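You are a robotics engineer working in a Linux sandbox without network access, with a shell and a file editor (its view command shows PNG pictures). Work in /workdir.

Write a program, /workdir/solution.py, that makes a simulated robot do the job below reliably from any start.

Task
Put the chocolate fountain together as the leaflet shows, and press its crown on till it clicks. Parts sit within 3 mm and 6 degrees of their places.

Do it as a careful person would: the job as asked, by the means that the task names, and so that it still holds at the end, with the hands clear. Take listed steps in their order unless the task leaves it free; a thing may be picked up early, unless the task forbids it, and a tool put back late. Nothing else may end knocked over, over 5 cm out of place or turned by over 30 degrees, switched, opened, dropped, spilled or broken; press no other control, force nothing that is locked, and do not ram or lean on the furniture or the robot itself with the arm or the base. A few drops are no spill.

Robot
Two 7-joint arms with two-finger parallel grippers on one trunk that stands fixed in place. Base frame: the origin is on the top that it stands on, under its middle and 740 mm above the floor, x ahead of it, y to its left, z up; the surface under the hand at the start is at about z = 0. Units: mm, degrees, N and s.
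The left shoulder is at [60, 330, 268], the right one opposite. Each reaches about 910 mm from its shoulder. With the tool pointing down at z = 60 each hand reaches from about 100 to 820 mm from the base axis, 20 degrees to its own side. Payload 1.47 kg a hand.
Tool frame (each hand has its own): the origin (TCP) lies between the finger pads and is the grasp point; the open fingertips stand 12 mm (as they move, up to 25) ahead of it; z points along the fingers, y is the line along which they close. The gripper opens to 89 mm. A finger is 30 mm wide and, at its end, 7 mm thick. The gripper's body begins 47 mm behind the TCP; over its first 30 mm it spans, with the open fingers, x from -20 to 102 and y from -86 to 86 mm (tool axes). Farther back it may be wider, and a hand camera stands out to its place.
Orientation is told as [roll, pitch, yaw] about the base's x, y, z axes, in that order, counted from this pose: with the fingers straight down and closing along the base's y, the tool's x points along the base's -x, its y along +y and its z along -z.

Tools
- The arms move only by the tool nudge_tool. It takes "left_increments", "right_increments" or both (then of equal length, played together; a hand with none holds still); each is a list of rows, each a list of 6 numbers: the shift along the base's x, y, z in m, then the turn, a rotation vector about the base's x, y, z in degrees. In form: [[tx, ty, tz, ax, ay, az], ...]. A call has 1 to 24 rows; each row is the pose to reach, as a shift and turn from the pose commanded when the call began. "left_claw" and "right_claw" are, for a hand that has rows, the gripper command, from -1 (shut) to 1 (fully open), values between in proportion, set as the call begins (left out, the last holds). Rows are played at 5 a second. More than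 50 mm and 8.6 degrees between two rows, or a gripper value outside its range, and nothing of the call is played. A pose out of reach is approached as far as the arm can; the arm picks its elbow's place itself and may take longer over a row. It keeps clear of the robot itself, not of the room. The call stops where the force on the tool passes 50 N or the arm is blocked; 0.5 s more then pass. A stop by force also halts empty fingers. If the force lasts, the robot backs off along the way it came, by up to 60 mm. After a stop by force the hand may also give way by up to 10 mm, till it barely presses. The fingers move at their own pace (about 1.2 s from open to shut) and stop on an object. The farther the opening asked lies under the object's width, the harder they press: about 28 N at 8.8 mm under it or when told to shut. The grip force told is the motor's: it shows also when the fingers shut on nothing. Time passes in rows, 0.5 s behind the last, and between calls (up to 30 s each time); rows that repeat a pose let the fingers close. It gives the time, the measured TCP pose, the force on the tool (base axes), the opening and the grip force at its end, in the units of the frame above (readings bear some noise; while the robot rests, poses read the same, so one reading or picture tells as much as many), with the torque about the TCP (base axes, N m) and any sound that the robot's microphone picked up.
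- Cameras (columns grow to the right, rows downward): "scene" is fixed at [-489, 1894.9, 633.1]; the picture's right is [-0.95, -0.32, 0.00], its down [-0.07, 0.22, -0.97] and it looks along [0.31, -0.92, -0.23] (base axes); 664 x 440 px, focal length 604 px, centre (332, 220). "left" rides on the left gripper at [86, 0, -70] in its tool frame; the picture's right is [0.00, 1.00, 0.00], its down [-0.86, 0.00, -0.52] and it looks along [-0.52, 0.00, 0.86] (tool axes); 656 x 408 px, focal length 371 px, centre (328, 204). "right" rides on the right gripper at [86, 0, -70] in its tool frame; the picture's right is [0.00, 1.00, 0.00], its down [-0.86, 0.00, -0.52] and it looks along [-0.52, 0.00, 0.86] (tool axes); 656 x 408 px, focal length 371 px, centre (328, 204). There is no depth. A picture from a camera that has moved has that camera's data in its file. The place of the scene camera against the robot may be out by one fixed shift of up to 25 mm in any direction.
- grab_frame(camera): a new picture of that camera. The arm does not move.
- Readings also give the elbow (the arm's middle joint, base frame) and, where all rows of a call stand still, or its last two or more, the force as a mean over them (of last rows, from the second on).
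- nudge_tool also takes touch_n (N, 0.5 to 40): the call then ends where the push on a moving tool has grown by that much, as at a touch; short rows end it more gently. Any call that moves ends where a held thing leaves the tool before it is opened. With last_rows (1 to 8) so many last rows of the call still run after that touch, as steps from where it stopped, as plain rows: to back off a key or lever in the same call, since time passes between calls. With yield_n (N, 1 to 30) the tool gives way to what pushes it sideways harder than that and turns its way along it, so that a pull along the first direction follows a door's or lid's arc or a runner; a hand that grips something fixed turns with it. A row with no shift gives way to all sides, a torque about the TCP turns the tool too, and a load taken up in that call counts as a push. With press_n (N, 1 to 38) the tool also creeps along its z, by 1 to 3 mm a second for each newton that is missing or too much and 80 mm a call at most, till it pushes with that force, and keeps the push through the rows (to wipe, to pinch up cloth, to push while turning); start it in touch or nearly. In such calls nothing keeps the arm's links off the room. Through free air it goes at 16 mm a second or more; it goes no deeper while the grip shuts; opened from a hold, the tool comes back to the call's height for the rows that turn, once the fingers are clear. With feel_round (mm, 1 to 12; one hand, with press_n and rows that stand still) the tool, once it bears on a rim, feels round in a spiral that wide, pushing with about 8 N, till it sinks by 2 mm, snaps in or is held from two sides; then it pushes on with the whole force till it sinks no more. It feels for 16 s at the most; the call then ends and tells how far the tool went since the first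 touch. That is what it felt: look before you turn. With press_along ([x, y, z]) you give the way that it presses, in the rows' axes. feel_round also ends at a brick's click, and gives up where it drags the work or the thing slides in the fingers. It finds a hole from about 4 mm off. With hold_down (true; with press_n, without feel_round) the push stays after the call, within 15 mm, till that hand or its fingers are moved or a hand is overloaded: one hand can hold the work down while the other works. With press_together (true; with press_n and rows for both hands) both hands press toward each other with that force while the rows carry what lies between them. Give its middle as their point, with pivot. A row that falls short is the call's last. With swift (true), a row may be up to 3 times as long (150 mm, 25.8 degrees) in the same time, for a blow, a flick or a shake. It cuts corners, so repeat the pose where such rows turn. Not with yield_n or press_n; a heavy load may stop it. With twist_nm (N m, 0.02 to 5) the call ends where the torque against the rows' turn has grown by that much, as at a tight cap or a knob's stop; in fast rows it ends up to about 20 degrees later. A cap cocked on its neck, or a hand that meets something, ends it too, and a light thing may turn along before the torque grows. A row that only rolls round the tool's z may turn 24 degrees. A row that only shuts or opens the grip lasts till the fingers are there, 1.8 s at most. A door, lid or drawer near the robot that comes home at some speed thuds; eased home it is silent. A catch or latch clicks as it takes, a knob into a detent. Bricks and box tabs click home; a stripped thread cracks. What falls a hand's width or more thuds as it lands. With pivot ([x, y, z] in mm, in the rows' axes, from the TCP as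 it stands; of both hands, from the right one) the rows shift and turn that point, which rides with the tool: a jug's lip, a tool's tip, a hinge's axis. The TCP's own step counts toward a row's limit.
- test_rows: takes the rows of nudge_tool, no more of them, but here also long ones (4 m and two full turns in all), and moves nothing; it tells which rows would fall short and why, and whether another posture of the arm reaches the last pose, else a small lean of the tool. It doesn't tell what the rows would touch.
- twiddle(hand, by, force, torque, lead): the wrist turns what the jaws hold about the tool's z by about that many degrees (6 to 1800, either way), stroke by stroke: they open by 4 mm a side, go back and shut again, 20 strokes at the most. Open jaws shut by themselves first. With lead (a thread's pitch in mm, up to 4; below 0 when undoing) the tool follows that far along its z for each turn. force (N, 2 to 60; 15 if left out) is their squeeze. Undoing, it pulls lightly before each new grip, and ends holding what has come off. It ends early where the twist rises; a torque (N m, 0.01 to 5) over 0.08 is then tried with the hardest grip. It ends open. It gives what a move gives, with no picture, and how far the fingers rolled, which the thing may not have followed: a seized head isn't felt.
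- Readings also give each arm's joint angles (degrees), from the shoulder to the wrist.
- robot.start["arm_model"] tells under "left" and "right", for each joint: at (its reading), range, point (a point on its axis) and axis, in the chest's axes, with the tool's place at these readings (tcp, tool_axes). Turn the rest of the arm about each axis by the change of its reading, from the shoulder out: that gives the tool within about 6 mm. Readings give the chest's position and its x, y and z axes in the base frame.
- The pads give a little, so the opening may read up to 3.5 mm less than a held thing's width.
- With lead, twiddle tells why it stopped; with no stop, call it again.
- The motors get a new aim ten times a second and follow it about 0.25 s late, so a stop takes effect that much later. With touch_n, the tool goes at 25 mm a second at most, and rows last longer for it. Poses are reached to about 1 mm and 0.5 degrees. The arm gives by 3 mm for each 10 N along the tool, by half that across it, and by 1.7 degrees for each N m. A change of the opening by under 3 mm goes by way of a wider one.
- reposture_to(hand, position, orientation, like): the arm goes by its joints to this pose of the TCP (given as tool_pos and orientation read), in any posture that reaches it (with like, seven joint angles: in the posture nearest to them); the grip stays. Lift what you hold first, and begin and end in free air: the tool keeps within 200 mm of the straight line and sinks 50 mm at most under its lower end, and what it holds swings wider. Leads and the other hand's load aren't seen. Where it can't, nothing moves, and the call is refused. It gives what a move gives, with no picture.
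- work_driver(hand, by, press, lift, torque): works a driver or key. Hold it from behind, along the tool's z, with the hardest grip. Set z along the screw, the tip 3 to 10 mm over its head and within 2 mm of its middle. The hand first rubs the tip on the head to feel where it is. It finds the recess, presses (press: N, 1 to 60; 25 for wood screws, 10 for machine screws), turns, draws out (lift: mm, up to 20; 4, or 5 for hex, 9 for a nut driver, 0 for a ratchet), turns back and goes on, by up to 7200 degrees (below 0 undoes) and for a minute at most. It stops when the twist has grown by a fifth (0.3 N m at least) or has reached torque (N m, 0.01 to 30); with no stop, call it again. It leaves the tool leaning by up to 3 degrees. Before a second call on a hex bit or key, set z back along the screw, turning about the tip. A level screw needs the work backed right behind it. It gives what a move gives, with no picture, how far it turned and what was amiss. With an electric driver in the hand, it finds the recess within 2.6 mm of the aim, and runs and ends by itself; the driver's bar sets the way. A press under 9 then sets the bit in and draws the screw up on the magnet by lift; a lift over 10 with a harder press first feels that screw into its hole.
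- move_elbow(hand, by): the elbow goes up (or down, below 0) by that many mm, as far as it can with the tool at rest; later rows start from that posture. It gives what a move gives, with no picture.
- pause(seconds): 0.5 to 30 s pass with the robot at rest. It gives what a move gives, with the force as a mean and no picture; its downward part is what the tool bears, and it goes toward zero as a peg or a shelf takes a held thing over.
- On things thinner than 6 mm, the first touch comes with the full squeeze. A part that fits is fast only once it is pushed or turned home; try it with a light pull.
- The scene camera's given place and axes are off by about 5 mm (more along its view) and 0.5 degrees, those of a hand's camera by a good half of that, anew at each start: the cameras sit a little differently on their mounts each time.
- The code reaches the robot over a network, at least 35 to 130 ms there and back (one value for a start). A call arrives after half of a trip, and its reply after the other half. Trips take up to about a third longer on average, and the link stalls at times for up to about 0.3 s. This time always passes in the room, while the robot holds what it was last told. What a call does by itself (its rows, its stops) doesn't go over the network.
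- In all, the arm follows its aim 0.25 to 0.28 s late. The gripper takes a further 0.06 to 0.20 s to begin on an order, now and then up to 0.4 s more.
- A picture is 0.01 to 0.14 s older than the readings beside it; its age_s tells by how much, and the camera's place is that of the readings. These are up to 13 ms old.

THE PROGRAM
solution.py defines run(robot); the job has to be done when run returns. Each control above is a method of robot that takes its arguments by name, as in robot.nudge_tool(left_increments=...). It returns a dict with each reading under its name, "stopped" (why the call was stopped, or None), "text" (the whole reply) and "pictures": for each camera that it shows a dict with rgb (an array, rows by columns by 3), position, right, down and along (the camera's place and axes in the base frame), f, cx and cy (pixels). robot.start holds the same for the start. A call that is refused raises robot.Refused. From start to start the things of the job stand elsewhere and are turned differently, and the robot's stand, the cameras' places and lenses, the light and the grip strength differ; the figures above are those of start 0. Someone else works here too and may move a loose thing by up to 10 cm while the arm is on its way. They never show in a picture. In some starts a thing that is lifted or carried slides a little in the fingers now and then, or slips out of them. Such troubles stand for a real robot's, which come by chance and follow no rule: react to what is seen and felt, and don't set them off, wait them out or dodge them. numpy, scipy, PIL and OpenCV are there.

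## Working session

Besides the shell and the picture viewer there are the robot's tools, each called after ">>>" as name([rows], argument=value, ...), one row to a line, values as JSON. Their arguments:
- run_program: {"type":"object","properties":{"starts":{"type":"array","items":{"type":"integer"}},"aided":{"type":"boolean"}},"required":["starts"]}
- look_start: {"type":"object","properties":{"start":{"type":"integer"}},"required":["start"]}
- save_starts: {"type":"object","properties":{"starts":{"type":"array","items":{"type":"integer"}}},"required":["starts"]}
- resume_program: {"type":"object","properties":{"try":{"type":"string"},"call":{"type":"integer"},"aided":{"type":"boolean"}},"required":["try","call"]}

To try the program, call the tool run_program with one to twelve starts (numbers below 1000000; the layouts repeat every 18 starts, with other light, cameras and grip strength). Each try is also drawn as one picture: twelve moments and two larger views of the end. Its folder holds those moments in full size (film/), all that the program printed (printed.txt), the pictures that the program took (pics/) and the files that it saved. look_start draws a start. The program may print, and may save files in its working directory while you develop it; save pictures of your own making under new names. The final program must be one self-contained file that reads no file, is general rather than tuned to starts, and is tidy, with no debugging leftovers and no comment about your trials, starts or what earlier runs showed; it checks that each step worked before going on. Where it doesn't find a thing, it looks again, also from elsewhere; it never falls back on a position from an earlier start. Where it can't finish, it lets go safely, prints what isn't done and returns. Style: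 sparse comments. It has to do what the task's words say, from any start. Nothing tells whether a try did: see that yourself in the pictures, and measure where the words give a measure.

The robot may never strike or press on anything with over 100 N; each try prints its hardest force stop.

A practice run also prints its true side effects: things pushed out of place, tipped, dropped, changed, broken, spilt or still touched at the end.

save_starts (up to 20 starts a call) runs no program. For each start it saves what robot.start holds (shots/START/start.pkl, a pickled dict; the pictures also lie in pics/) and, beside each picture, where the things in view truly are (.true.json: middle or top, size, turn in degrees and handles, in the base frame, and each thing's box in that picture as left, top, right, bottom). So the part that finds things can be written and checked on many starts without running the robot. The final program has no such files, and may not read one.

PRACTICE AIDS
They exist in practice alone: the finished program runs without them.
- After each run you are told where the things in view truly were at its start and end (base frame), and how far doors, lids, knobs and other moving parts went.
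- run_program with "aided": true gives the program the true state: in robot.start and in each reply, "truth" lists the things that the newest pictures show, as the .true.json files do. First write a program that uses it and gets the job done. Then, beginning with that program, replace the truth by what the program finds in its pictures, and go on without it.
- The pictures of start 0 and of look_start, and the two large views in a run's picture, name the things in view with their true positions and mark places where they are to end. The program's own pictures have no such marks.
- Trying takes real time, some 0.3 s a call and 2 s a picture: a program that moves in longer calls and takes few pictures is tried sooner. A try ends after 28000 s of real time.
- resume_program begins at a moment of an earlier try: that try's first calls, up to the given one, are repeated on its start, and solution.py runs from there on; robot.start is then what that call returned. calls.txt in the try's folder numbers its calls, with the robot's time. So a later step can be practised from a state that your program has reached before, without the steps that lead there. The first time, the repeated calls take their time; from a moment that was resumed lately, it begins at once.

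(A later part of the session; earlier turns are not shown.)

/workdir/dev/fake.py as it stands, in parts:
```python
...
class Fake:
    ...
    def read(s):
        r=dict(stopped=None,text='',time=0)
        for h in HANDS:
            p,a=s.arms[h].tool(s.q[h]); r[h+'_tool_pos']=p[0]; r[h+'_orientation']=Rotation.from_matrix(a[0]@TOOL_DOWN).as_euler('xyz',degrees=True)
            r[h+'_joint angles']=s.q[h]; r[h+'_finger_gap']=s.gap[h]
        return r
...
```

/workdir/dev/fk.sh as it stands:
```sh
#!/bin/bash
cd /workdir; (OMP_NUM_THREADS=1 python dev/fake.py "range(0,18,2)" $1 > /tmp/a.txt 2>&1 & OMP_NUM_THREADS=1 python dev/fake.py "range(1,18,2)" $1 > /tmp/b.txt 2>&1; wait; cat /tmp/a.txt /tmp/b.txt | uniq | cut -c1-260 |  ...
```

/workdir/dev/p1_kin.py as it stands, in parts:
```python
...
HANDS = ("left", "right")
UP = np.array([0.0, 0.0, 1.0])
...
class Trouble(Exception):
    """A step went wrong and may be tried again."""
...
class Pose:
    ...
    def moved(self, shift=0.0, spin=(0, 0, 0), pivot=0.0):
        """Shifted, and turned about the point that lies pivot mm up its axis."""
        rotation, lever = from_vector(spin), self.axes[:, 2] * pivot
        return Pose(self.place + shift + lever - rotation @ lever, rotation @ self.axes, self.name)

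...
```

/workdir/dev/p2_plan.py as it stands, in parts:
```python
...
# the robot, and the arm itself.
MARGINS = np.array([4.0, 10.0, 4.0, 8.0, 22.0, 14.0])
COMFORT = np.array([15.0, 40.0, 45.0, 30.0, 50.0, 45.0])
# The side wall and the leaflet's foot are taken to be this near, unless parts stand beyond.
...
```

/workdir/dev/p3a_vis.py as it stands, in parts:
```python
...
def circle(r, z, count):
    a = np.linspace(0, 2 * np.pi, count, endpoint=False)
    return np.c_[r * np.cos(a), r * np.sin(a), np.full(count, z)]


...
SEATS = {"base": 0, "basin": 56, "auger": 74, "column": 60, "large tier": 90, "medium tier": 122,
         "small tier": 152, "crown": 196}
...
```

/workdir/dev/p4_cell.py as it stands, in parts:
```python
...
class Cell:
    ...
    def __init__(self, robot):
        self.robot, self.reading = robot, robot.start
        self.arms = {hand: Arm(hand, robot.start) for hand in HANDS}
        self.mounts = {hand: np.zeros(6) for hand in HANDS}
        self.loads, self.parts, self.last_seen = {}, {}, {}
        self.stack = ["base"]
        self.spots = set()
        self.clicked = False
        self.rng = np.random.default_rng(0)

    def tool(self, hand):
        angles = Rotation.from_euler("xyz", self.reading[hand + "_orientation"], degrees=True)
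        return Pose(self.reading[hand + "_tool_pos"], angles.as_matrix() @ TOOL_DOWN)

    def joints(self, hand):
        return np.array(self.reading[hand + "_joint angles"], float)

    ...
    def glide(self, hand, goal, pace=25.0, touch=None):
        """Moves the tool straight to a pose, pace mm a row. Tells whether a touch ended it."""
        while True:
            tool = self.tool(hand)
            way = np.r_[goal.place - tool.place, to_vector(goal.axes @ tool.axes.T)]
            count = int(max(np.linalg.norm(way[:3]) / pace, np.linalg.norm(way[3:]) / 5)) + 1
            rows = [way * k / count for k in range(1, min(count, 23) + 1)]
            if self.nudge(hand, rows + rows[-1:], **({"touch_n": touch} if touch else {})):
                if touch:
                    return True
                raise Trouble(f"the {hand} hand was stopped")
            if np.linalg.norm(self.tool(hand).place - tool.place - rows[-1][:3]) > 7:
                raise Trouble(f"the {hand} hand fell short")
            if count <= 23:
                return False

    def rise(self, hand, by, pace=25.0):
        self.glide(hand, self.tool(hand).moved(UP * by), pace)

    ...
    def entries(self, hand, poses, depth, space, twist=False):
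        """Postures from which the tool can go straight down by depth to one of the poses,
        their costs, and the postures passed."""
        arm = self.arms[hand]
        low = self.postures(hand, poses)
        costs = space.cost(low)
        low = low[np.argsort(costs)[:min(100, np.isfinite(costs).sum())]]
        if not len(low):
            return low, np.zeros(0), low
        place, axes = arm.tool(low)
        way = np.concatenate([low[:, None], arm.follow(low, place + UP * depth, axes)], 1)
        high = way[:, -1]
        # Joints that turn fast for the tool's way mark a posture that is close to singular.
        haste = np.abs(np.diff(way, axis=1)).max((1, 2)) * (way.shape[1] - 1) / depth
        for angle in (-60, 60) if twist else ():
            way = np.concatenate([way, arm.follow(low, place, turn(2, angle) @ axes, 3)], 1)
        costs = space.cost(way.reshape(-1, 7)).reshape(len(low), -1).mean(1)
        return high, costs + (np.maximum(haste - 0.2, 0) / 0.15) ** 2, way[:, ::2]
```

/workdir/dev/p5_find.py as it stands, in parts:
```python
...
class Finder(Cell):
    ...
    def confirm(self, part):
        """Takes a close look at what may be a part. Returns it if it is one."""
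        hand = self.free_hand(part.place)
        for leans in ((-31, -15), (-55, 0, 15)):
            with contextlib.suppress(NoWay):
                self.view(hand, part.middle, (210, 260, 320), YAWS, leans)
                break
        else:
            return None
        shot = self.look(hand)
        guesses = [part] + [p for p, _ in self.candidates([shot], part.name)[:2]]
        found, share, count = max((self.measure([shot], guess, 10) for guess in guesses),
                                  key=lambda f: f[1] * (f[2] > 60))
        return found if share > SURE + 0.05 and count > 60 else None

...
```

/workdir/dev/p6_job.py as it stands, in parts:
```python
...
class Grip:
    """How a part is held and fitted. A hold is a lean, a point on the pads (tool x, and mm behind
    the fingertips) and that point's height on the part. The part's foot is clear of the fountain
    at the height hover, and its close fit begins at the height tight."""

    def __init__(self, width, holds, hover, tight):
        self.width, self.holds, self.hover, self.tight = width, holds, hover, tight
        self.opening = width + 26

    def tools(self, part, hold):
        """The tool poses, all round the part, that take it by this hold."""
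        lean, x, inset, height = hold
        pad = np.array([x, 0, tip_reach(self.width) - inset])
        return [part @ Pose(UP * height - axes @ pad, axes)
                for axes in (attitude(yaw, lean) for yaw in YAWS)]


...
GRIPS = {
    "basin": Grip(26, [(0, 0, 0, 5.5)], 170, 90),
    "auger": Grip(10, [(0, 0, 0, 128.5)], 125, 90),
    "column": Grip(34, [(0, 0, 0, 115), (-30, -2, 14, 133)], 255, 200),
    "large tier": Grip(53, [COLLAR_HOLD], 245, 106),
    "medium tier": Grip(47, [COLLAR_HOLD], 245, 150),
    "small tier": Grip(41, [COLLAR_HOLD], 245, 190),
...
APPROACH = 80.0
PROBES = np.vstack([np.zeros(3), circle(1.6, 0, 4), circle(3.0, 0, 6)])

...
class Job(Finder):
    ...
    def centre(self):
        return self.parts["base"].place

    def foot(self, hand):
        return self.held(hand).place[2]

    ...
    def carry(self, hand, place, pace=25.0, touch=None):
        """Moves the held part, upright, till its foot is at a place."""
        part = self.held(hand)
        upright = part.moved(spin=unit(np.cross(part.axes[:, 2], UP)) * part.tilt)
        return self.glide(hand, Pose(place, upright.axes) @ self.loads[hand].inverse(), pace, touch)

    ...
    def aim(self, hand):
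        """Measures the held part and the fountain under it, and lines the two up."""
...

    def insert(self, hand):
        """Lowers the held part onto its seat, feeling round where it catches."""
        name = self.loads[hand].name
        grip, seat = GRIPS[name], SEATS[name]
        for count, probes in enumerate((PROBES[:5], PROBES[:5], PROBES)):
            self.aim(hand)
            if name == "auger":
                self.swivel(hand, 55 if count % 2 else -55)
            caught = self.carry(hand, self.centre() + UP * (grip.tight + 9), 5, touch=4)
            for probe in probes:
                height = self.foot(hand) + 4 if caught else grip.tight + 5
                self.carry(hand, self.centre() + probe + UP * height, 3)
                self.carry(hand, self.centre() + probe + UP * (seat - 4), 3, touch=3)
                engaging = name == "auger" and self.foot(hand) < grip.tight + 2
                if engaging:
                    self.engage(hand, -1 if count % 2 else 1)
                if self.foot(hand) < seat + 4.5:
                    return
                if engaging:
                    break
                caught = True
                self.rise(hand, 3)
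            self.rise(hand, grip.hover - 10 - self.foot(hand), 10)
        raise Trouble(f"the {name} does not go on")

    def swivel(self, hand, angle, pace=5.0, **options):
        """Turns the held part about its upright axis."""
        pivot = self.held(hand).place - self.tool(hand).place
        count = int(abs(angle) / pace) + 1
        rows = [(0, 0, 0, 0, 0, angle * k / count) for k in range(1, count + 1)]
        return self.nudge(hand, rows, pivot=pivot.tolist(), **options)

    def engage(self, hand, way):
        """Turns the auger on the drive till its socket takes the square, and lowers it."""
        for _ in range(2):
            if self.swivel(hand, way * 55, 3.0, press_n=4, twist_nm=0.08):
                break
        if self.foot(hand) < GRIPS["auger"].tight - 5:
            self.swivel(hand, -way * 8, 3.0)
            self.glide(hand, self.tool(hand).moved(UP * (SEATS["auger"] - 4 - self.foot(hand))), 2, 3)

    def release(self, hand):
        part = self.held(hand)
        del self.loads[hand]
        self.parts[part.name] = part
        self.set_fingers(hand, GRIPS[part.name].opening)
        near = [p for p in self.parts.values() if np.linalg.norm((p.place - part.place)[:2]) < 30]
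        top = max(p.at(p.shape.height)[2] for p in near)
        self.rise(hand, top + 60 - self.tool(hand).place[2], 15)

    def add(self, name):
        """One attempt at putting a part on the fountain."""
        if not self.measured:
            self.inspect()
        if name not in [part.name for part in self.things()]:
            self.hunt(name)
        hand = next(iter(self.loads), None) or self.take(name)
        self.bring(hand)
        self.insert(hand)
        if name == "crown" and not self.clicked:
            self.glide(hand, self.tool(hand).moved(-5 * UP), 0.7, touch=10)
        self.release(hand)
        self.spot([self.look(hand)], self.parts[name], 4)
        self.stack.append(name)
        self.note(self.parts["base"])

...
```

```bash
cd /workdir && python - <<'E'
s=open('dev/p2_plan.py').read()
s=s.replace("8.0, 22.0, 14.0])","8.0, 23.0, 24.0])").replace("30.0, 50.0, 45.0])","30.0, 55.0, 50.0])")
open('dev/p2_plan.py','w').write(s)
s=open('dev/p4_cell.py').read()
s=s.replace('''                raise Trouble(f"the {hand} hand fell short")''','''                self.balked[hand].append(self.joints(hand))
                raise Trouble(f"the {hand} hand fell short")''')
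s=s.replace('''        self.spots = set()
''','''        self.balked = {hand: [] for hand in HANDS}
        self.spots = set()
''')
s=s.replace('''        return high, costs + (np''','''        for q in self.balked[hand]:
            costs += 10 * np.exp(-(np.abs(way - q).max(2).min(1) / 25) ** 2)
        return high, costs + (np''')
open('dev/p4_cell.py','w').write(s)
s=open('dev/p5_find.py').read()
s=s.replace("for leans in ((-31, -15), (-55, 0, 15)):","for leans in ((-60, 0), (-31, -15, 15, 30)):")
open('dev/p5_find.py','w').write(s)
E
dev/fk.sh 0 | cut -c1-200; sed -n '/add(basin/,/add(auger/p' runs/014_start7/log.txt | grep -E "~|TOUCH|insert|>>" | cut -c1-170;  sed -n '/add(large/,/add(medium/p' runs/014_start7/log.txt | cut -c1-170 | sed -n 12,50p
```

```text
Trying again: no hand can take the column to the fountain.
0 0 FAIL lost column 4s moves 12 via1 0.2 basi:l Pr 0.0 0.2 auge:l 0.0
2 0 ok 8s moves 35 via2 1.4 basi:l Pr 0.0 via1 0.7 auge:l 0.0 via1 0.8 colu:l 0.0 Pr 0.5 Pl larg:r 0.0 Pl via1 0.2 medi:r 0.0 Pl via1 0.4 via1 smal:r 0.0 via1 0.4 via1 crow:r 0.0 via1
Trying again: no hand can take the column to the fountain.
4 0 FAIL lost column 4s moves 12 via1 1.6 basi:l Pr 0.0 0.5 auge:l 0.0
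6 0 ok 9s moves 40 via1 0.2 basi:r Pl via1 0.0 0.6 Pr auge:l 0.0 Pr via1 0.6 via1 colu:l 0.0 Pr via1 1.0 Pl via1 larg:r 0.0 Pl via1 via1 0.2 medi:r 0.0 via1 0.2 Pr via1 smal:l 0.0 via1 3.0 crow:r 0.0 
8 0 ok 8s moves 39 1.4 via2 basi:l Pr 0.0 via2 0.8 Pl auge:r 0.0 via1 0.5 Pr colu:l 0.0 via1 0.4 Pl larg:r 0.0 Pl via1 0.2 via1 medi:r 0.0 via1 0.6 smal:r 0.0 via1 0.4 Pr via1 via1 crow:l 0.0 via1
10 0 ok 9s moves 42 via1 Pr 1.4 basi:l Pr via1 0.0 via1 0.2 Pl auge:r 0.0 via1 0.6 Pr via1 colu:l 0.0 Pr via1 0.1 Pl larg:r 0.0 Pl via1 0.5 via1 medi:r 0.0 via1 0.9 via1 smal:r 0.0 via1 1.3 via2 crow:
12 0 ok 8s moves 37 via1 2.3 via1 basi:l Pr 1.1 via1 0.6 Pl via2 auge:r 0.0 1.4 Pr colu:l 0.0 via1 0.3 Pl larg:r 0.0 Pl via1 0.8 medi:r 0.0 via1 0.5 via1 smal:r 0.0 via1 0.4 Pr crow:l 0.0 via1
14 0 ok 8s moves 37 via1 1.2 via1 basi:l Pr 0.0 0.5 via1 auge:l 0.0 via1 1.2 colu:l 0.0 via1 0.8 Pl larg:r 0.0 Pl via1 0.2 medi:r 0.0 via1 0.3 Pr via1 smal:l 0.0 via1 1.5 Pl via1 crow:r 0.0 Pl via1
16 0 ok 8s moves 34 via1 1.6 basi:l Pr via1 0.0 0.9 auge:l 0.0 via1 0.1 Pl colu:r 0.0 via1 0.5 larg:r 0.0 Pl via1 0.3 medi:r 0.0 Pl via1 0.2 via1 smal:r 0.0 via1 2.0 via1 crow:r 0.0 via1
1 0 ok 8s moves 33 via1 Pr 1.4 basi:l Pr 0.0 1.4 auge:l 0.0 0.2 colu:l 0.0 via1 0.5 Pl larg:r 0.0 Pl via1 0.3 medi:r 0.0 Pl via1 0.6 via1 smal:r 0.0 via1 2.0 via1 crow:r 0.0 via1
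Trying again: no hand can take the column to the fountain.
3 0 FAIL lost column 3s moves 13 via1 1.4 Pr basi:l Pr 0.0 0.8 auge:l 0.0
5 0 ok 8s moves 35 0.7 basi:r Pl via1 0.3 0.3 Pr auge:l 0.0 Pr via1 0.2 colu:l 0.0 via1 0.9 larg:r 0.0 Pl via1 0.3 via1 medi:r 0.0 Pl via1 0.4 via1 smal:r 0.0 via1 0.4 via1 crow:r 0.0 via1
7 0 ok 8s moves 32 0.2 basi:l Pr via1 0.0 via1 0.1 auge:l 0.0 Pr via1 0.7 colu:l 0.0 Pr 0.4 Pl larg:r 0.0 via1 0.6 medi:r 0.0 via1 0.5 via1 smal:r 0.0 via1 0.9 crow:r 0.0 via1
9 0 ok 11s moves 36 5.8 via1 basi:l Pr 1.1 via2 0.5 Pl via2 auge:r 0.0 0.3 Pr colu:l 0.2 via1 0.2 larg:l 0.0 via1 0.5 Pl medi:r 0.0 Pl 0.5 smal:r 0.0 via1 0.3 Pr via1 crow:l 0.0 via1
11 0 ok 9s moves 39 via1 via1 2.1 Pr via1 basi:l Pr 0.0 via1 1.2 via1 auge:l 0.0 0.3 colu:l 0.0 0.8 Pl larg:r 0.0 Pl via1 0.8 via1 medi:r 0.0 via1 1.1 via1 smal:r 0.0 via1 1.3 Pr via2 crow:l 0.0 Pr vi
Trying again: no hand can take the column to the fountain.
13 0 FAIL lost column 4s moves 14 via1 Pl 1.2 basi:l Pr 0.5 via1 0.8 auge:l 0.0
15 0 ok 8s moves 35 1.6 basi:l Pr 0.0 0.9 Pl auge:r 0.0 0.4 colu:l 0.0 Pr via1 0.3 Pl larg:r 0.0 Pl via1 via1 0.2 via1 medi:r 0.0 via1 0.3 smal:r 0.0 via1 0.3 Pr via1 via1 crow:l 0.0 via1
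17 0 ok 8s moves 34 1.6 via1 basi:l Pr 0.0 0.4 auge:l 0.0 via1 0.2 colu:l 0.0 Pr via1 0.9 larg:r 0.0 Pl via1 0.2 via1 medi:r 0.0 Pl via1 via1 0.4 via1 smal:r 0.0 via1 0.4 crow:r 0.0 via1
      ~watch #7 base[144.8, -170.3, 0.0]t0.0 share 0.71 n 249 err [-0.2 -0.3  0. ] tilt 0 yaw 58.0
      ~watch #8 base[144.7, -170.2, 0.0]t0.0 share 0.73 n 248 err [-0.3 -0.2  0. ] tilt 0 yaw 58.0
      ~watch #9 base[144.6, -170.2, 0.0]t0.0 share 0.71 n 266 err [-0.4 -0.2  0. ] tilt 0 yaw 58.0
      ~watch #10 base[144.6, -170.1, 0.0]t0.0 share 0.71 n 266 err [-0.4 -0.1  0. ] tilt 0 yaw 58.0
    ~inspect #10 base[144.6, -170.1, 0.0]t0.0 share 0.72 n 514 err [-0.4 -0.1  0. ] tilt 0 yaw 58.0
      ~watch #11 basin[355.6, 91.4, 4.4]t0.3 share 0.71 n 280 err [-0.5 -0.5 -0.1] tilt 0 yaw 87.0
      ~watch #12 basin[355.6, 91.5, 4.4]t0.3 share 0.71 n 279 err [-0.5 -0.4 -0.1] tilt 0 yaw 87.0
      ~watch #13 basin[355.7, 91.6, 4.3]t0.0 share 0.79 n 327 err [-0.3 -0.4 -0.2] tilt 0 yaw 87.0
      ~watch #14 basin[355.6, 91.6, 4.3]t0.1 share 0.80 n 328 err [-0.4 -0.4 -0.2] tilt 0 yaw 87.0
    ~take #14 basin[355.6, 91.6, 4.3]t0.1 share 0.75 n 608 err [-0.4 -0.4 -0.2] tilt 0 yaw 87.0
    ~take #15 basin[355.5, 91.4, 4.2]t0.1 share 0.71 n 192 err [-0.5 -0.6 -0.3] tilt 0 yaw 87.0
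    ~check_load #16 basin[356.3, 91.2, 4.2]t0.1 share 0.69 n 177 err [ 0.3  0.2 -0.3] tilt 0 yaw 88.0
    ~check_load #16 basin[356.3, 91.2, 4.2]t0.1 share 0.69 n 177 err [ 0.3  0.2 -0.3] tilt 0 yaw 88.0
  [67] insert(left)
      ~check_load #17 basin[143.3, -170.9, 169.9]t0.0 share 0.70 n 181 err [-0.7  0.1  0.4] tilt 0 yaw 14.0
      ~aim #18 base[145.8, -170.0, 0.0]t0.0 share 0.62 n 185 err [ 0.8 -0.   0. ] tilt 0 yaw 58.0
    nud l [145.5, -171.1, 96.3] [0.2, 0.0, 0.0] F [-0.8, -1.0, -1.9] gap 25.9  foot [ 144.6 -171.    65.5]  stopped in row 12 (left hand): TOUCH 
    nud l [146.9, -170.4, 103.5] [0.2, 0.0, 0.0] F [0.3, 0.2, -1.3] gap 25.9  foot [ 146.  -170.3   72.7]  stopped in row 2 (left hand): TOUCH 
    nud l [146.1, -169.5, 102.7] [0.1, 0.0, 0.0] F [-1.1, -0.4, -1.7] gap 25.9  foot [ 145.2 -169.4   71.9]  stopped in row 6 (left hand): TOUCH 
    nud l [143.3, -170.2, 104.2] [0.2, -0.1, 0.0] F [1.5, -1.1, -0.5] gap 25.9  foot [ 142.5 -170.1   73.4]  stopped in row 4 (left hand): TOUCH 
    nud l [145.1, -172.1, 103.8] [0.2, 0.0, 0.0] F [-0.3, 1.1, -2.2] gap 25.9  foot [ 144.2 -172.    73. ]  stopped in row 5 (left hand): TOUCH 
      ~check_load #19 basin[144.0, -171.1, 160.1]t0.2 share 0.68 n 180 err [-0.  -0.1  0.6] tilt 0 yaw 14.0
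      ~aim #20 base[145.9, -169.8, 0.0]t0.0 share 0.61 n 185 err [0.9 0.2 0. ] tilt 0 yaw 58.0
    nud l [145.9, -170.1, 96.2] [0.1, 0.1, 0.0] F [0.2, -1.2, -1.4] gap 25.9  foot [ 145.  -170.    65.5]  stopped in row 12 (left hand): TOUCH 
    nud l [146.6, -170.0, 103.3] [0.1, 0.1, 0.1] F [-0.8, -0.3, -0.6] gap 25.9  foot [ 145.7 -169.9   72.6]  stopped in row 2 (left hand): TOUCH 
    nud l [145.2, -169.5, 98.3] [-0.3, -0.1, 0.1] F [1.1, -3.5, -2.0] gap 25.9  foot [ 144.4 -169.6   67.6]  stopped in row 6 (left hand): TOUCH 
    nud l [144.8, -169.8, 101.8] [0.0, -0.2, 0.1] F [2.8, 0.6, -1.8] gap 25.9  foot [ 144.  -169.8   71.1]  stopped in row 3 (left hand): TOUCH 
    nud l [146.6, -171.5, 103.6] [0.2, 0.1, 0.0] F [-1.0, 1.0, -1.7] gap 25.9  foot [ 145.7 -171.4   72.9]  stopped in row 4 (left hand): TOUCH 
      ~check_load #21 basin[145.6, -172.5, 161.4]t0.4 share 0.70 n 181 err [-0.3  0.4 -0.1] tilt 0 yaw 14.0
      ~aim #22 base[145.8, -169.4, 0.0]t0.0 share 0.60 n 185 err [0.8 0.6 0. ] tilt 0 yaw 58.0
      ~check_load #23 basin[144.3, -169.3, 159.4]t0.2 share 0.69 n 180 err [-0.7 -0.4 -0.1] tilt 0 yaw 14.0
      ~aim #24 base[145.9, -169.5, 0.0]t0.0 share 0.60 n 185 err [0.9 0.5 0. ] tilt 0 yaw 58.0
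    nud l [146.6, -170.2, 103.3] [0.1, -0.3, 0.0] F [-1.0, -1.5, -0.8] gap 25.9  foot [ 145.8 -170.1   72.6]  stopped in row 10 (left hand): TOUCH 
    nud l [146.3, -170.3, 102.7] [-0.1, 0.3, 0.0] F [0.2, 0.3, -2.4] gap 25.9  foot [ 145.2 -170.3   72. ]  stopped in row 4 (left hand): TOUCH 
    nud l [145.3, -169.3, 100.4] [-0.3, -0.4, 0.0] F [0.0, -1.3, -2.4] gap 25.9  foot [ 144.6 -169.4   69.7]  stopped in row 5 (left hand): TOUCH 
    nud l [144.9, -170.2, 100.9] [0.4, -0.2, 0.0] F [0.1, 0.0, -1.5] gap 25.9  foot [ 144.1 -169.9   70.2]  stopped in row 5 (left hand): TOUCH 
    nud l [144.8, -170.5, 102.9] [0.0, -0.1, 0.1] F [0.0, -0.3, -2.3] gap 25.9  foot [ 143.9 -170.5   72.2]  stopped in row 4 (left hand): TOUCH 
    nud l [148.5, -170.4, 104.4] [0.0, 0.0, 0.0] F [-1.4, -0.6, -1.5] gap 25.9  foot [ 147.6 -170.4   73.7]  stopped in row 4 (left hand): TOUCH 
    nud l [146.0, -168.6, 103.2] [-0.5, -0.2, 0.1] F [-1.0, -1.0, -1.0] gap 25.9  foot [ 145.2 -168.8   72.5]  stopped in row 6 (left hand): TOUCH 
    nud l [142.9, -168.4, 104.9] [0.3, 0.0, 0.0] F [-0.1, 0.1, -1.7] gap 25.9  foot [ 142.  -168.2   74.2]  stopped in row 4 (left hand): TOUCH 
    nud l [144.2, -171.2, 103.6] [-0.4, -0.3, 0.1] F [1.0, 0.4, -0.5] gap 25.9  foot [ 143.4 -171.4   72.9]  stopped in row 5 (left hand): TOUCH 
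    nud l [143.9, -172.2, 104.3] [0.4, 0.0, 0.1] F [0.7, 0.9, -1.6] gap 25.9  foot [ 143.  -171.9   73.6]  stopped in row 4 (left hand): TOUCH 
    nud l [147.1, -173.0, 105.1] [-0.4, -0.2, 0.1] F [-0.6, 0.0, -2.4] gap 25.9  foot [ 146.3 -173.2   74.4]  stopped in row 5 (left hand): TOUCH 
>> Trying again: the basin does not go on.
  [172] insert(left)
      ~check_load #25 basin[144.7, -170.1, 169.6]t0.4 share 0.68 n 180 err [-0.2 -0.   0.1] tilt 0 yaw 15.0
      ~aim #26 base[144.7, -170.3, 0.0]t0.0 share 0.61 n 184 err [-0.3 -0.3  0. ] tilt 0 yaw 58.0
    nud l [144.7, -170.6, 87.2] [0.1, -0.4, 0.1] F [0.2, 0.6, -1.1] gap 25.9  foot [ 143.9 -170.5   56.6]  stopped in row 15 (left hand): TOUCH 
  ~add #27 basin[144.4, -170.8, 56.5]t0.2 share 0.80 n 287 err [0.4 0.2 0. ] tilt 0 yaw 15.0
      ~watch #45 large tier[379.1, -168.9, 0.4]t0.1 share 0.85 n 359 err [0.1 0.2 0.4] tilt 0 yaw 48.0
    nud r [381.0, -176.7, 89.6] [-0.1, 42.0, -75.0] F [0.9, -0.3, 0.3] gap 79.2     
    [286] watch(right,large tier)
      ~watch #46 large tier[379.2, -168.8, 0.8]t0.3 share 0.83 n 403 err [0.2 0.3 0.8] tilt 0 yaw 48.0
      ~watch #47 large tier[379.2, -168.8, 0.8]t0.3 share 0.84 n 404 err [0.2 0.3 0.8] tilt 0 yaw 48.0
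    ~take #47 large tier[379.2, -168.8, 0.6]t0.1 share 0.83 n 766 err [0.2 0.2 0.6] tilt 0 yaw 48.0
    nud r [382.1, -177.1, 50.3] [0.0, 42.0, -74.9] F [-0.6, -0.3, -0.3] gap 79.2     
    ~take #48 large tier[379.3, -168.4, 0.6]t0.5 share 0.77 n 440 err [0.3 0.4 0.6] tilt 0 yaw 48.0
    nud r [382.0, -177.2, 50.4] [-0.1, 42.0, -75.0] F [-0.1, 0.5, 0.4] gap 51.9     
    ~check_load #49 large tier[379.6, -168.4, 0.7]t0.4 share 0.79 n 425 err [ 0.7 -0.5  0.7] tilt 0 yaw 48.0
    ~check_load #49 large tier[379.6, -168.4, 0.8]t0.4 share 0.79 n 425 err [ 0.7 -0.5  0.8] tilt 0 yaw 48.0
    nud r [381.3, -175.8, 124.2] [0.1, 41.9, -75.1] F [0.1, -0.3, -0.5] gap 0.2    stopped in row 8 (right hand): the held thing left the tool 
>> Trying again: the large tier slipped out of the fingers.
[298] back_off(left)
[298] back_off(right)
[298] add(large tier)
  [298] hunt(large tier)
    rep r [312.9, -149.9, 371.9] [0.3, 14.7, -15.2] F [0.2, -0.3, -0.7] gap 0.2 [32, -23, -4, 115, 9, 98, -136]    
    [300] candidates(.,large tier)
      = large tier[379.7, -170.0, 0.9]t0.1! true [379.0, -170.0, 19.0]
  [300] take(large tier)
    [300] reach_for(large tier)
      rep r [382.3, -178.4, 129.9] [-0.4, 42.0, -75.4] F [0.2, -0.6, 0.4] gap 0.2 [22, -5, -18, 146, 47, 60, -133]    
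      nud r [382.1, -177.8, 130.6] [-0.2, 41.9, -75.3] F [0.3, -0.8, 0.8] gap 79.5     
    [306] watch(right,large tier)
      ~watch #51 large tier[379.5, -169.9, 0.2]t0.1 share 0.85 n 359 err [0.5 0.1 0.2] tilt 0 yaw 49.0
      ~watch #52 large tier[379.5, -169.9, 0.2]t0.1 share 0.85 n 359 err [0.5 0.1 0.2] tilt 0 yaw 49.0
    nud r [381.8, -178.6, 88.9] [0.2, 42.1, -74.9] F [-0.3, 0.2, 0.0] gap 79.5     
    [309] watch(right,large tier)
      ~watch #53 large tier[386.9, -183.7, 2.2]t0.3 share 0.07 n 362 err [78.  52.3  2.2] tilt 0 yaw 48.0
      [309] candidates(.,large tier)
        = large tier[308.9, -236.3, 1.4]t0.7 large tier[566.8, -9.1, 4.0]t0.0 true [309.0, -236.0, 19.0]
      ~watch #53 large tier[308.9, -236.3, 1.4]t0.7 share 0.79 n 111 err [ 0.1 -0.4  1.4] tilt 0 yaw 48.0
      ~watch #54 large tier[309.0, -236.5, 1.5]t0.6 share 0.80 n 117 err [ 0.2 -0.5  1.5] tilt 0 yaw 48.0
>> Trying again: the large tier has moved.
[314] back_off(left)
[314] back_off(right)
[314] add(large tier)
  [314] take(large tier)
```

```bash
cd /workdir && python - <<'E'
s=open('dev/p6_job.py').read()
s=s.replace('''[(0, 0, 0, 115), (-30, -2, 14, 133)], 255, 200),''','''[(0, 0, 0, 115), (-30, -2, 14, 133), (-55, 0, 14, 133)], 255, 74),''')
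s=s.replace("170, 90),","170, 73),").replace("245, 106),","245, 122),").replace("245, 150),","245, 154),")
s=s.replace("circle(1.6, 0, 4), circle(3.0, 0, 6)])","circle(1.2, 0, 5), circle(2.5, 0, 7)])")
a=s.index('    def insert(self, hand):'); b=s.index('    def swivel(')
s=s[:a]+'''    def insert(self, hand):
        """Lowers the held part onto its seat, feeling round where it catches."""
        name = self.loads[hand].name
        grip, seat = GRIPS[name], SEATS[name]
        for count, probes in enumerate((PROBES[:6], PROBES[:6], PROBES)):
            way = -1 if count % 2 else 1
            self.aim(hand)
            if name == "auger":
                self.swivel(hand, -55 * way)
            caught = self.carry(hand, self.centre() + UP * (grip.mouth + 8), 4, touch=4)
            for probe in probes:
                if caught:
                    self.rise(hand, 3)
                height = self.foot(hand) if caught else grip.mouth + 5
                self.carry(hand, self.centre() + probe + UP * height, 3)
                caught = self.carry(hand, self.centre() + probe + UP * (seat - 4), 3, touch=3)
                engaging = name == "auger" and self.foot(hand) < grip.mouth + 2
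                if engaging:
                    self.engage(hand, way)
                for force in (7, 10, 12):
                    if seat + 2.5 < self.foot(hand) < grip.mouth - 3:
                        self.press(hand, seat - 4, force)
                if self.foot(hand) < seat + 4:
                    return
                if engaging:
                    break
            self.rise(hand, grip.hover - 10 - self.foot(hand), 10)
        raise Trouble(f"the {name} does not go on")

    def press(self, hand, height, force, pace=2.0):
        """Pushes the held part straight down, till its foot is at a height or the force is felt."""
        self.glide(hand, self.tool(hand).moved(UP * (height - self.foot(hand))), pace, force)

'''+s[b:]
a=s.index('    def engage('); b=s.index('    def release(')
s=s[:a]+'''    def engage(self, hand, way):
        """Turns the auger on the drive till its socket takes the square."""
        for _ in range(2):
            if self.swivel(hand, way * 55, 3.0, press_n=4, twist_nm=0.08):
                break
        if self.foot(hand) < GRIPS["auger"].mouth - 3:
            self.swivel(hand, -way * 8, 3.0)

'''+s[b:]
s=s.replace("hover, tight):","hover, mouth):").replace("self.hover, self.tight = width, holds, hover, tight","self.hover, self.mouth = width, holds, hover, mouth").replace("begins at the height tight","begins at the height mouth")
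s=s.replace("self.glide(hand, self.tool(hand).moved(-5 * UP), 0.7, touch=10)","self.press(hand, self.foot(hand) - 5, 10, 0.7)")
open('dev/p6_job.py','w').write(s)
E
grep -n tight dev/p6_job.py; dev/fk.sh 0 | cut -c1-120; for s in 4 5 13; do sed -n '/add(auger/,/add(medium/p' runs/013_start$s/log.txt | grep -E "TOUCH|insert|engage|Tz" | cut -c1-170; done
```

```text
0 0 ok 8s moves 33 via1 0.2 basi:l Pr 0.0 0.2 auge:l 0.0 0.4 colu:l 0.0 via1 1.0 Pl larg:r 0.0 via1 0.3 medi:r 0.0 Pl vi
2 0 ok 8s moves 35 via2 1.4 basi:l Pr 0.0 via1 0.7 auge:l 0.0 via1 0.8 colu:l 0.0 Pr 0.5 Pl larg:r 0.0 Pl via1 0.2 medi:
4 0 ok 8s moves 35 via1 1.6 basi:l Pr 0.0 0.5 auge:l 0.0 0.4 colu:l 0.0 via1 1.0 Pl larg:r 0.0 Pl via1 0.3 medi:r 0.0 vi
6 0 ok 9s moves 40 via1 0.2 basi:r Pl via1 0.0 0.6 Pr auge:l 0.0 Pr via1 0.6 via1 colu:l 0.0 Pr via1 1.0 Pl via1 larg:r 
8 0 ok 9s moves 39 1.4 via2 basi:l Pr 0.0 via2 0.8 Pl auge:r 0.0 via1 0.5 Pr colu:l 0.0 via1 0.4 Pl larg:r 0.0 Pl via1 0
10 0 ok 9s moves 42 via1 Pr 1.4 basi:l Pr via1 0.0 via1 0.2 Pl auge:r 0.0 via1 0.6 Pr via1 colu:l 0.0 Pr via1 0.1 Pl lar
12 0 ok 8s moves 37 via1 2.3 via1 basi:l Pr 1.1 via1 0.6 Pl via2 auge:r 0.0 0.3 colu:l 0.0 Pr via1 0.3 Pl larg:r 0.0 Pl 
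14 0 ok 8s moves 37 via1 1.2 via1 basi:l Pr 0.0 0.5 via1 auge:l 0.0 via1 1.2 colu:l 0.0 via1 0.8 Pl larg:r 0.0 Pl via1 0
16 0 ok 8s moves 34 via1 1.6 basi:l Pr via1 0.0 0.9 auge:l 0.0 via1 0.1 Pl colu:r 0.0 via1 0.5 larg:r 0.0 Pl via1 0.3 me
1 0 ok 8s moves 33 via1 Pr 1.4 basi:l Pr 0.0 1.4 auge:l 0.0 0.2 colu:l 0.0 via1 0.5 Pl larg:r 0.0 Pl via1 0.3 medi:r 0.0
3 0 ok 7s moves 33 via1 1.4 Pr basi:l Pr 0.0 0.8 auge:l 0.0 0.3 via1 colu:l 0.0 Pr via1 0.6 Pl larg:r 0.0 via1 0.3 medi:
5 0 ok 8s moves 35 0.7 basi:r Pl via1 0.3 0.3 Pr auge:l 0.0 Pr via1 0.2 colu:l 0.0 via1 0.9 larg:r 0.0 Pl via1 0.3 via1 
7 0 ok 8s moves 32 0.2 basi:l Pr via1 0.0 via1 0.1 auge:l 0.0 Pr via1 0.7 colu:l 0.0 Pr 0.4 Pl larg:r 0.0 via1 0.6 medi:
9 0 ok 12s moves 36 5.8 via1 basi:l Pr 1.1 via2 0.5 Pl via2 auge:r 0.0 0.3 Pr colu:l 0.2 via1 0.2 larg:l 0.0 via1 0.5 Pl
11 0 ok 9s moves 39 via1 via1 2.1 Pr via1 basi:l Pr 0.0 via1 1.2 via1 auge:l 0.0 0.3 colu:l 0.0 0.8 Pl larg:r 0.0 Pl via
13 0 ok 9s moves 38 via1 Pl 1.2 basi:l Pr 0.5 via1 0.8 auge:l 0.0 0.4 colu:l 0.0 Pr via1 1.1 Pl larg:r 0.0 Pl via2 0.2 P
15 0 ok 8s moves 35 1.6 basi:l Pr 0.0 0.9 Pl auge:r 0.0 0.4 colu:l 0.0 Pr via1 0.3 Pl larg:r 0.0 Pl via1 via1 0.2 via1 m
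17 0 ok 8s moves 34 1.6 via1 basi:l Pr 0.0 0.4 auge:l 0.0 via1 0.2 colu:l 0.0 Pr via1 0.9 larg:r 0.0 Pl via1 0.2 via1 me
  [109] insert(left)
    nud l [249.7, -49.8, 278.3] [-0.4, -0.4, -29.9] F [-0.4, -0.7, -0.2] gap 9.9  foot [250.6 -50.7 125.7] Tz -0.04  
    nud l [251.3, -50.0, 228.6] [-0.2, 0.4, -29.9] F [-0.3, -0.2, 0.6] gap 9.9  foot [250.6 -49.4  76. ]  stopped in row 9 (left hand): TOUCH 
    [118] engage(left,1)
      nud l [251.4, -50.4, 228.6] [-0.2, 0.4, -24.5] F [-1.2, 0.4, 0.7] gap 9.9  foot [250.6 -49.9  76. ] Tz 0.02 stopped in row 4 (left hand): the torque grew by the amo
      nud l [250.8, -49.6, 228.5] [-0.2, 0.2, -32.5] F [0.3, 0.1, 0.4] gap 9.9  foot [250.6 -49.2  75.9] Tz 0.02  
      nud l [251.0, -49.9, 228.5] [-0.2, 0.3, -32.5] F [0.5, 0.7, -0.2] gap 9.9  foot [250.5 -49.4  75.9]  stopped in row 2 (left hand): TOUCH 
  [146] insert(left)
    nud l [257.7, -45.5, 205.1] [0.2, 30.5, 30.1] F [0.2, -0.1, 0.4] gap 33.4  foot [253.3 -48.   60.4]  stopped in row 5 (left hand): TOUCH 
  [194] insert(right)
    nud r [250.4, -40.0, 141.6] [-0.1, 41.2, 90.2] F [-0.1, 0.3, 0.3] gap 52.1  foot [250.6 -49.4  90.8]  stopped in row 9 (right hand): TOUCH 
  [126] insert(left)
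    nud l [264.6, -106.4, 279.4] [0.3, -0.1, -23.9] F [-0.4, 0.7, -0.3] gap 9.5  foot [ 264.5 -105.9  125.2] Tz -0.02  
    nud l [265.2, -107.9, 242.8] [0.2, 0.5, -23.8] F [-0.6, 0.2, 1.2] gap 9.5  foot [ 263.5 -107.    88.7]  stopped in row 4 (left hand): TOUCH 
    [134] engage(left,1)
      nud l [265.2, -104.8, 242.6] [-0.2, 0.3, 31.1] F [2.0, -0.5, 2.4] gap 9.5  foot [ 264.5 -106.3   88.5] Tz -0.03  
      nud l [264.2, -104.8, 232.7] [-0.1, 0.6, 59.2] F [0.7, 0.4, -0.2] gap 9.5  foot [ 263.7 -107.    78.6] Tz 0.02 stopped in row 12 (left hand): the torque grew by the
      nud l [265.3, -105.2, 232.6] [0.1, 0.2, 51.0] F [0.0, 0.2, -0.3] gap 9.5  foot [ 264.7 -106.1   78.4] Tz 0.00  
      nud l [265.2, -105.6, 229.3] [0.1, 0.3, 51.0] F [0.2, -0.5, -0.1] gap 9.5  foot [ 264.4 -106.7   75.1]  stopped in row 5 (left hand): TOUCH 
  [174] insert(left)
    nud l [266.0, -105.0, 202.6] [0.3, 29.7, 30.4] F [-0.9, -1.3, -0.2] gap 34.0  foot [ 264.9 -105.3   59.9]  stopped in row 5 (left hand): TOUCH 
  [220] insert(right)
    nud r [269.1, -110.9, 151.7] [-0.5, 41.4, -45.1] F [0.0, -0.6, -1.5] gap 52.7  foot [ 264.2 -106.4  102.4]  stopped in row 5 (right hand): TOUCH 
    nud r [270.7, -110.3, 139.8] [-0.5, 41.5, -45.1] F [0.0, 0.0, 0.3] gap 52.7  foot [ 265.8 -105.7   90.5]  stopped in row 9 (right hand): TOUCH 
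  [138] insert(left)
    nud l [146.5, 21.6, 278.7] [0.1, 0.2, 136.7] F [0.2, 0.0, -0.1] gap 10.0  foot [146.2  21.7 124.7] Tz -0.01  
    nud l [146.1, 21.1, 241.7] [0.1, 0.4, 136.7] F [0.8, -1.0, -0.2] gap 10.0  foot [146.2  20.8  87.7]  stopped in row 4 (left hand): TOUCH 
    [146] engage(left,1)
      nud l [147.3, 21.2, 231.0] [0.2, 0.1, 166.1] F [0.1, 1.3, 0.6] gap 10.0  foot [146.7  21.   77. ] Tz -0.05 stopped in row 12 (left hand): the torque grew by the amo
      nud l [147.3, 21.2, 230.6] [0.1, 0.1, 158.0] F [-0.6, -0.1, 0.0] gap 10.0  foot [146.8  21.3  76.6] Tz 0.00  
      nud l [147.0, 20.4, 228.2] [0.1, 0.1, 158.0] F [0.0, -0.8, 0.1] gap 10.0  foot [146.5  20.5  74.2]  stopped in row 4 (left hand): TOUCH 
  [180] insert(left)
    nud l [144.7, 16.4, 203.3] [0.3, 30.0, -104.7] F [-1.1, 0.1, 1.3] gap 33.8  foot [146.7  20.9  59.1]  stopped in row 5 (left hand): TOUCH 
  [231] insert(right)
    nud r [152.2, 18.0, 139.9] [0.1, 41.7, -30.0] F [1.7, 0.6, -0.1] gap 52.4  foot [145.9  21.7  90.2]  stopped in row 9 (right hand): TOUCH 
```

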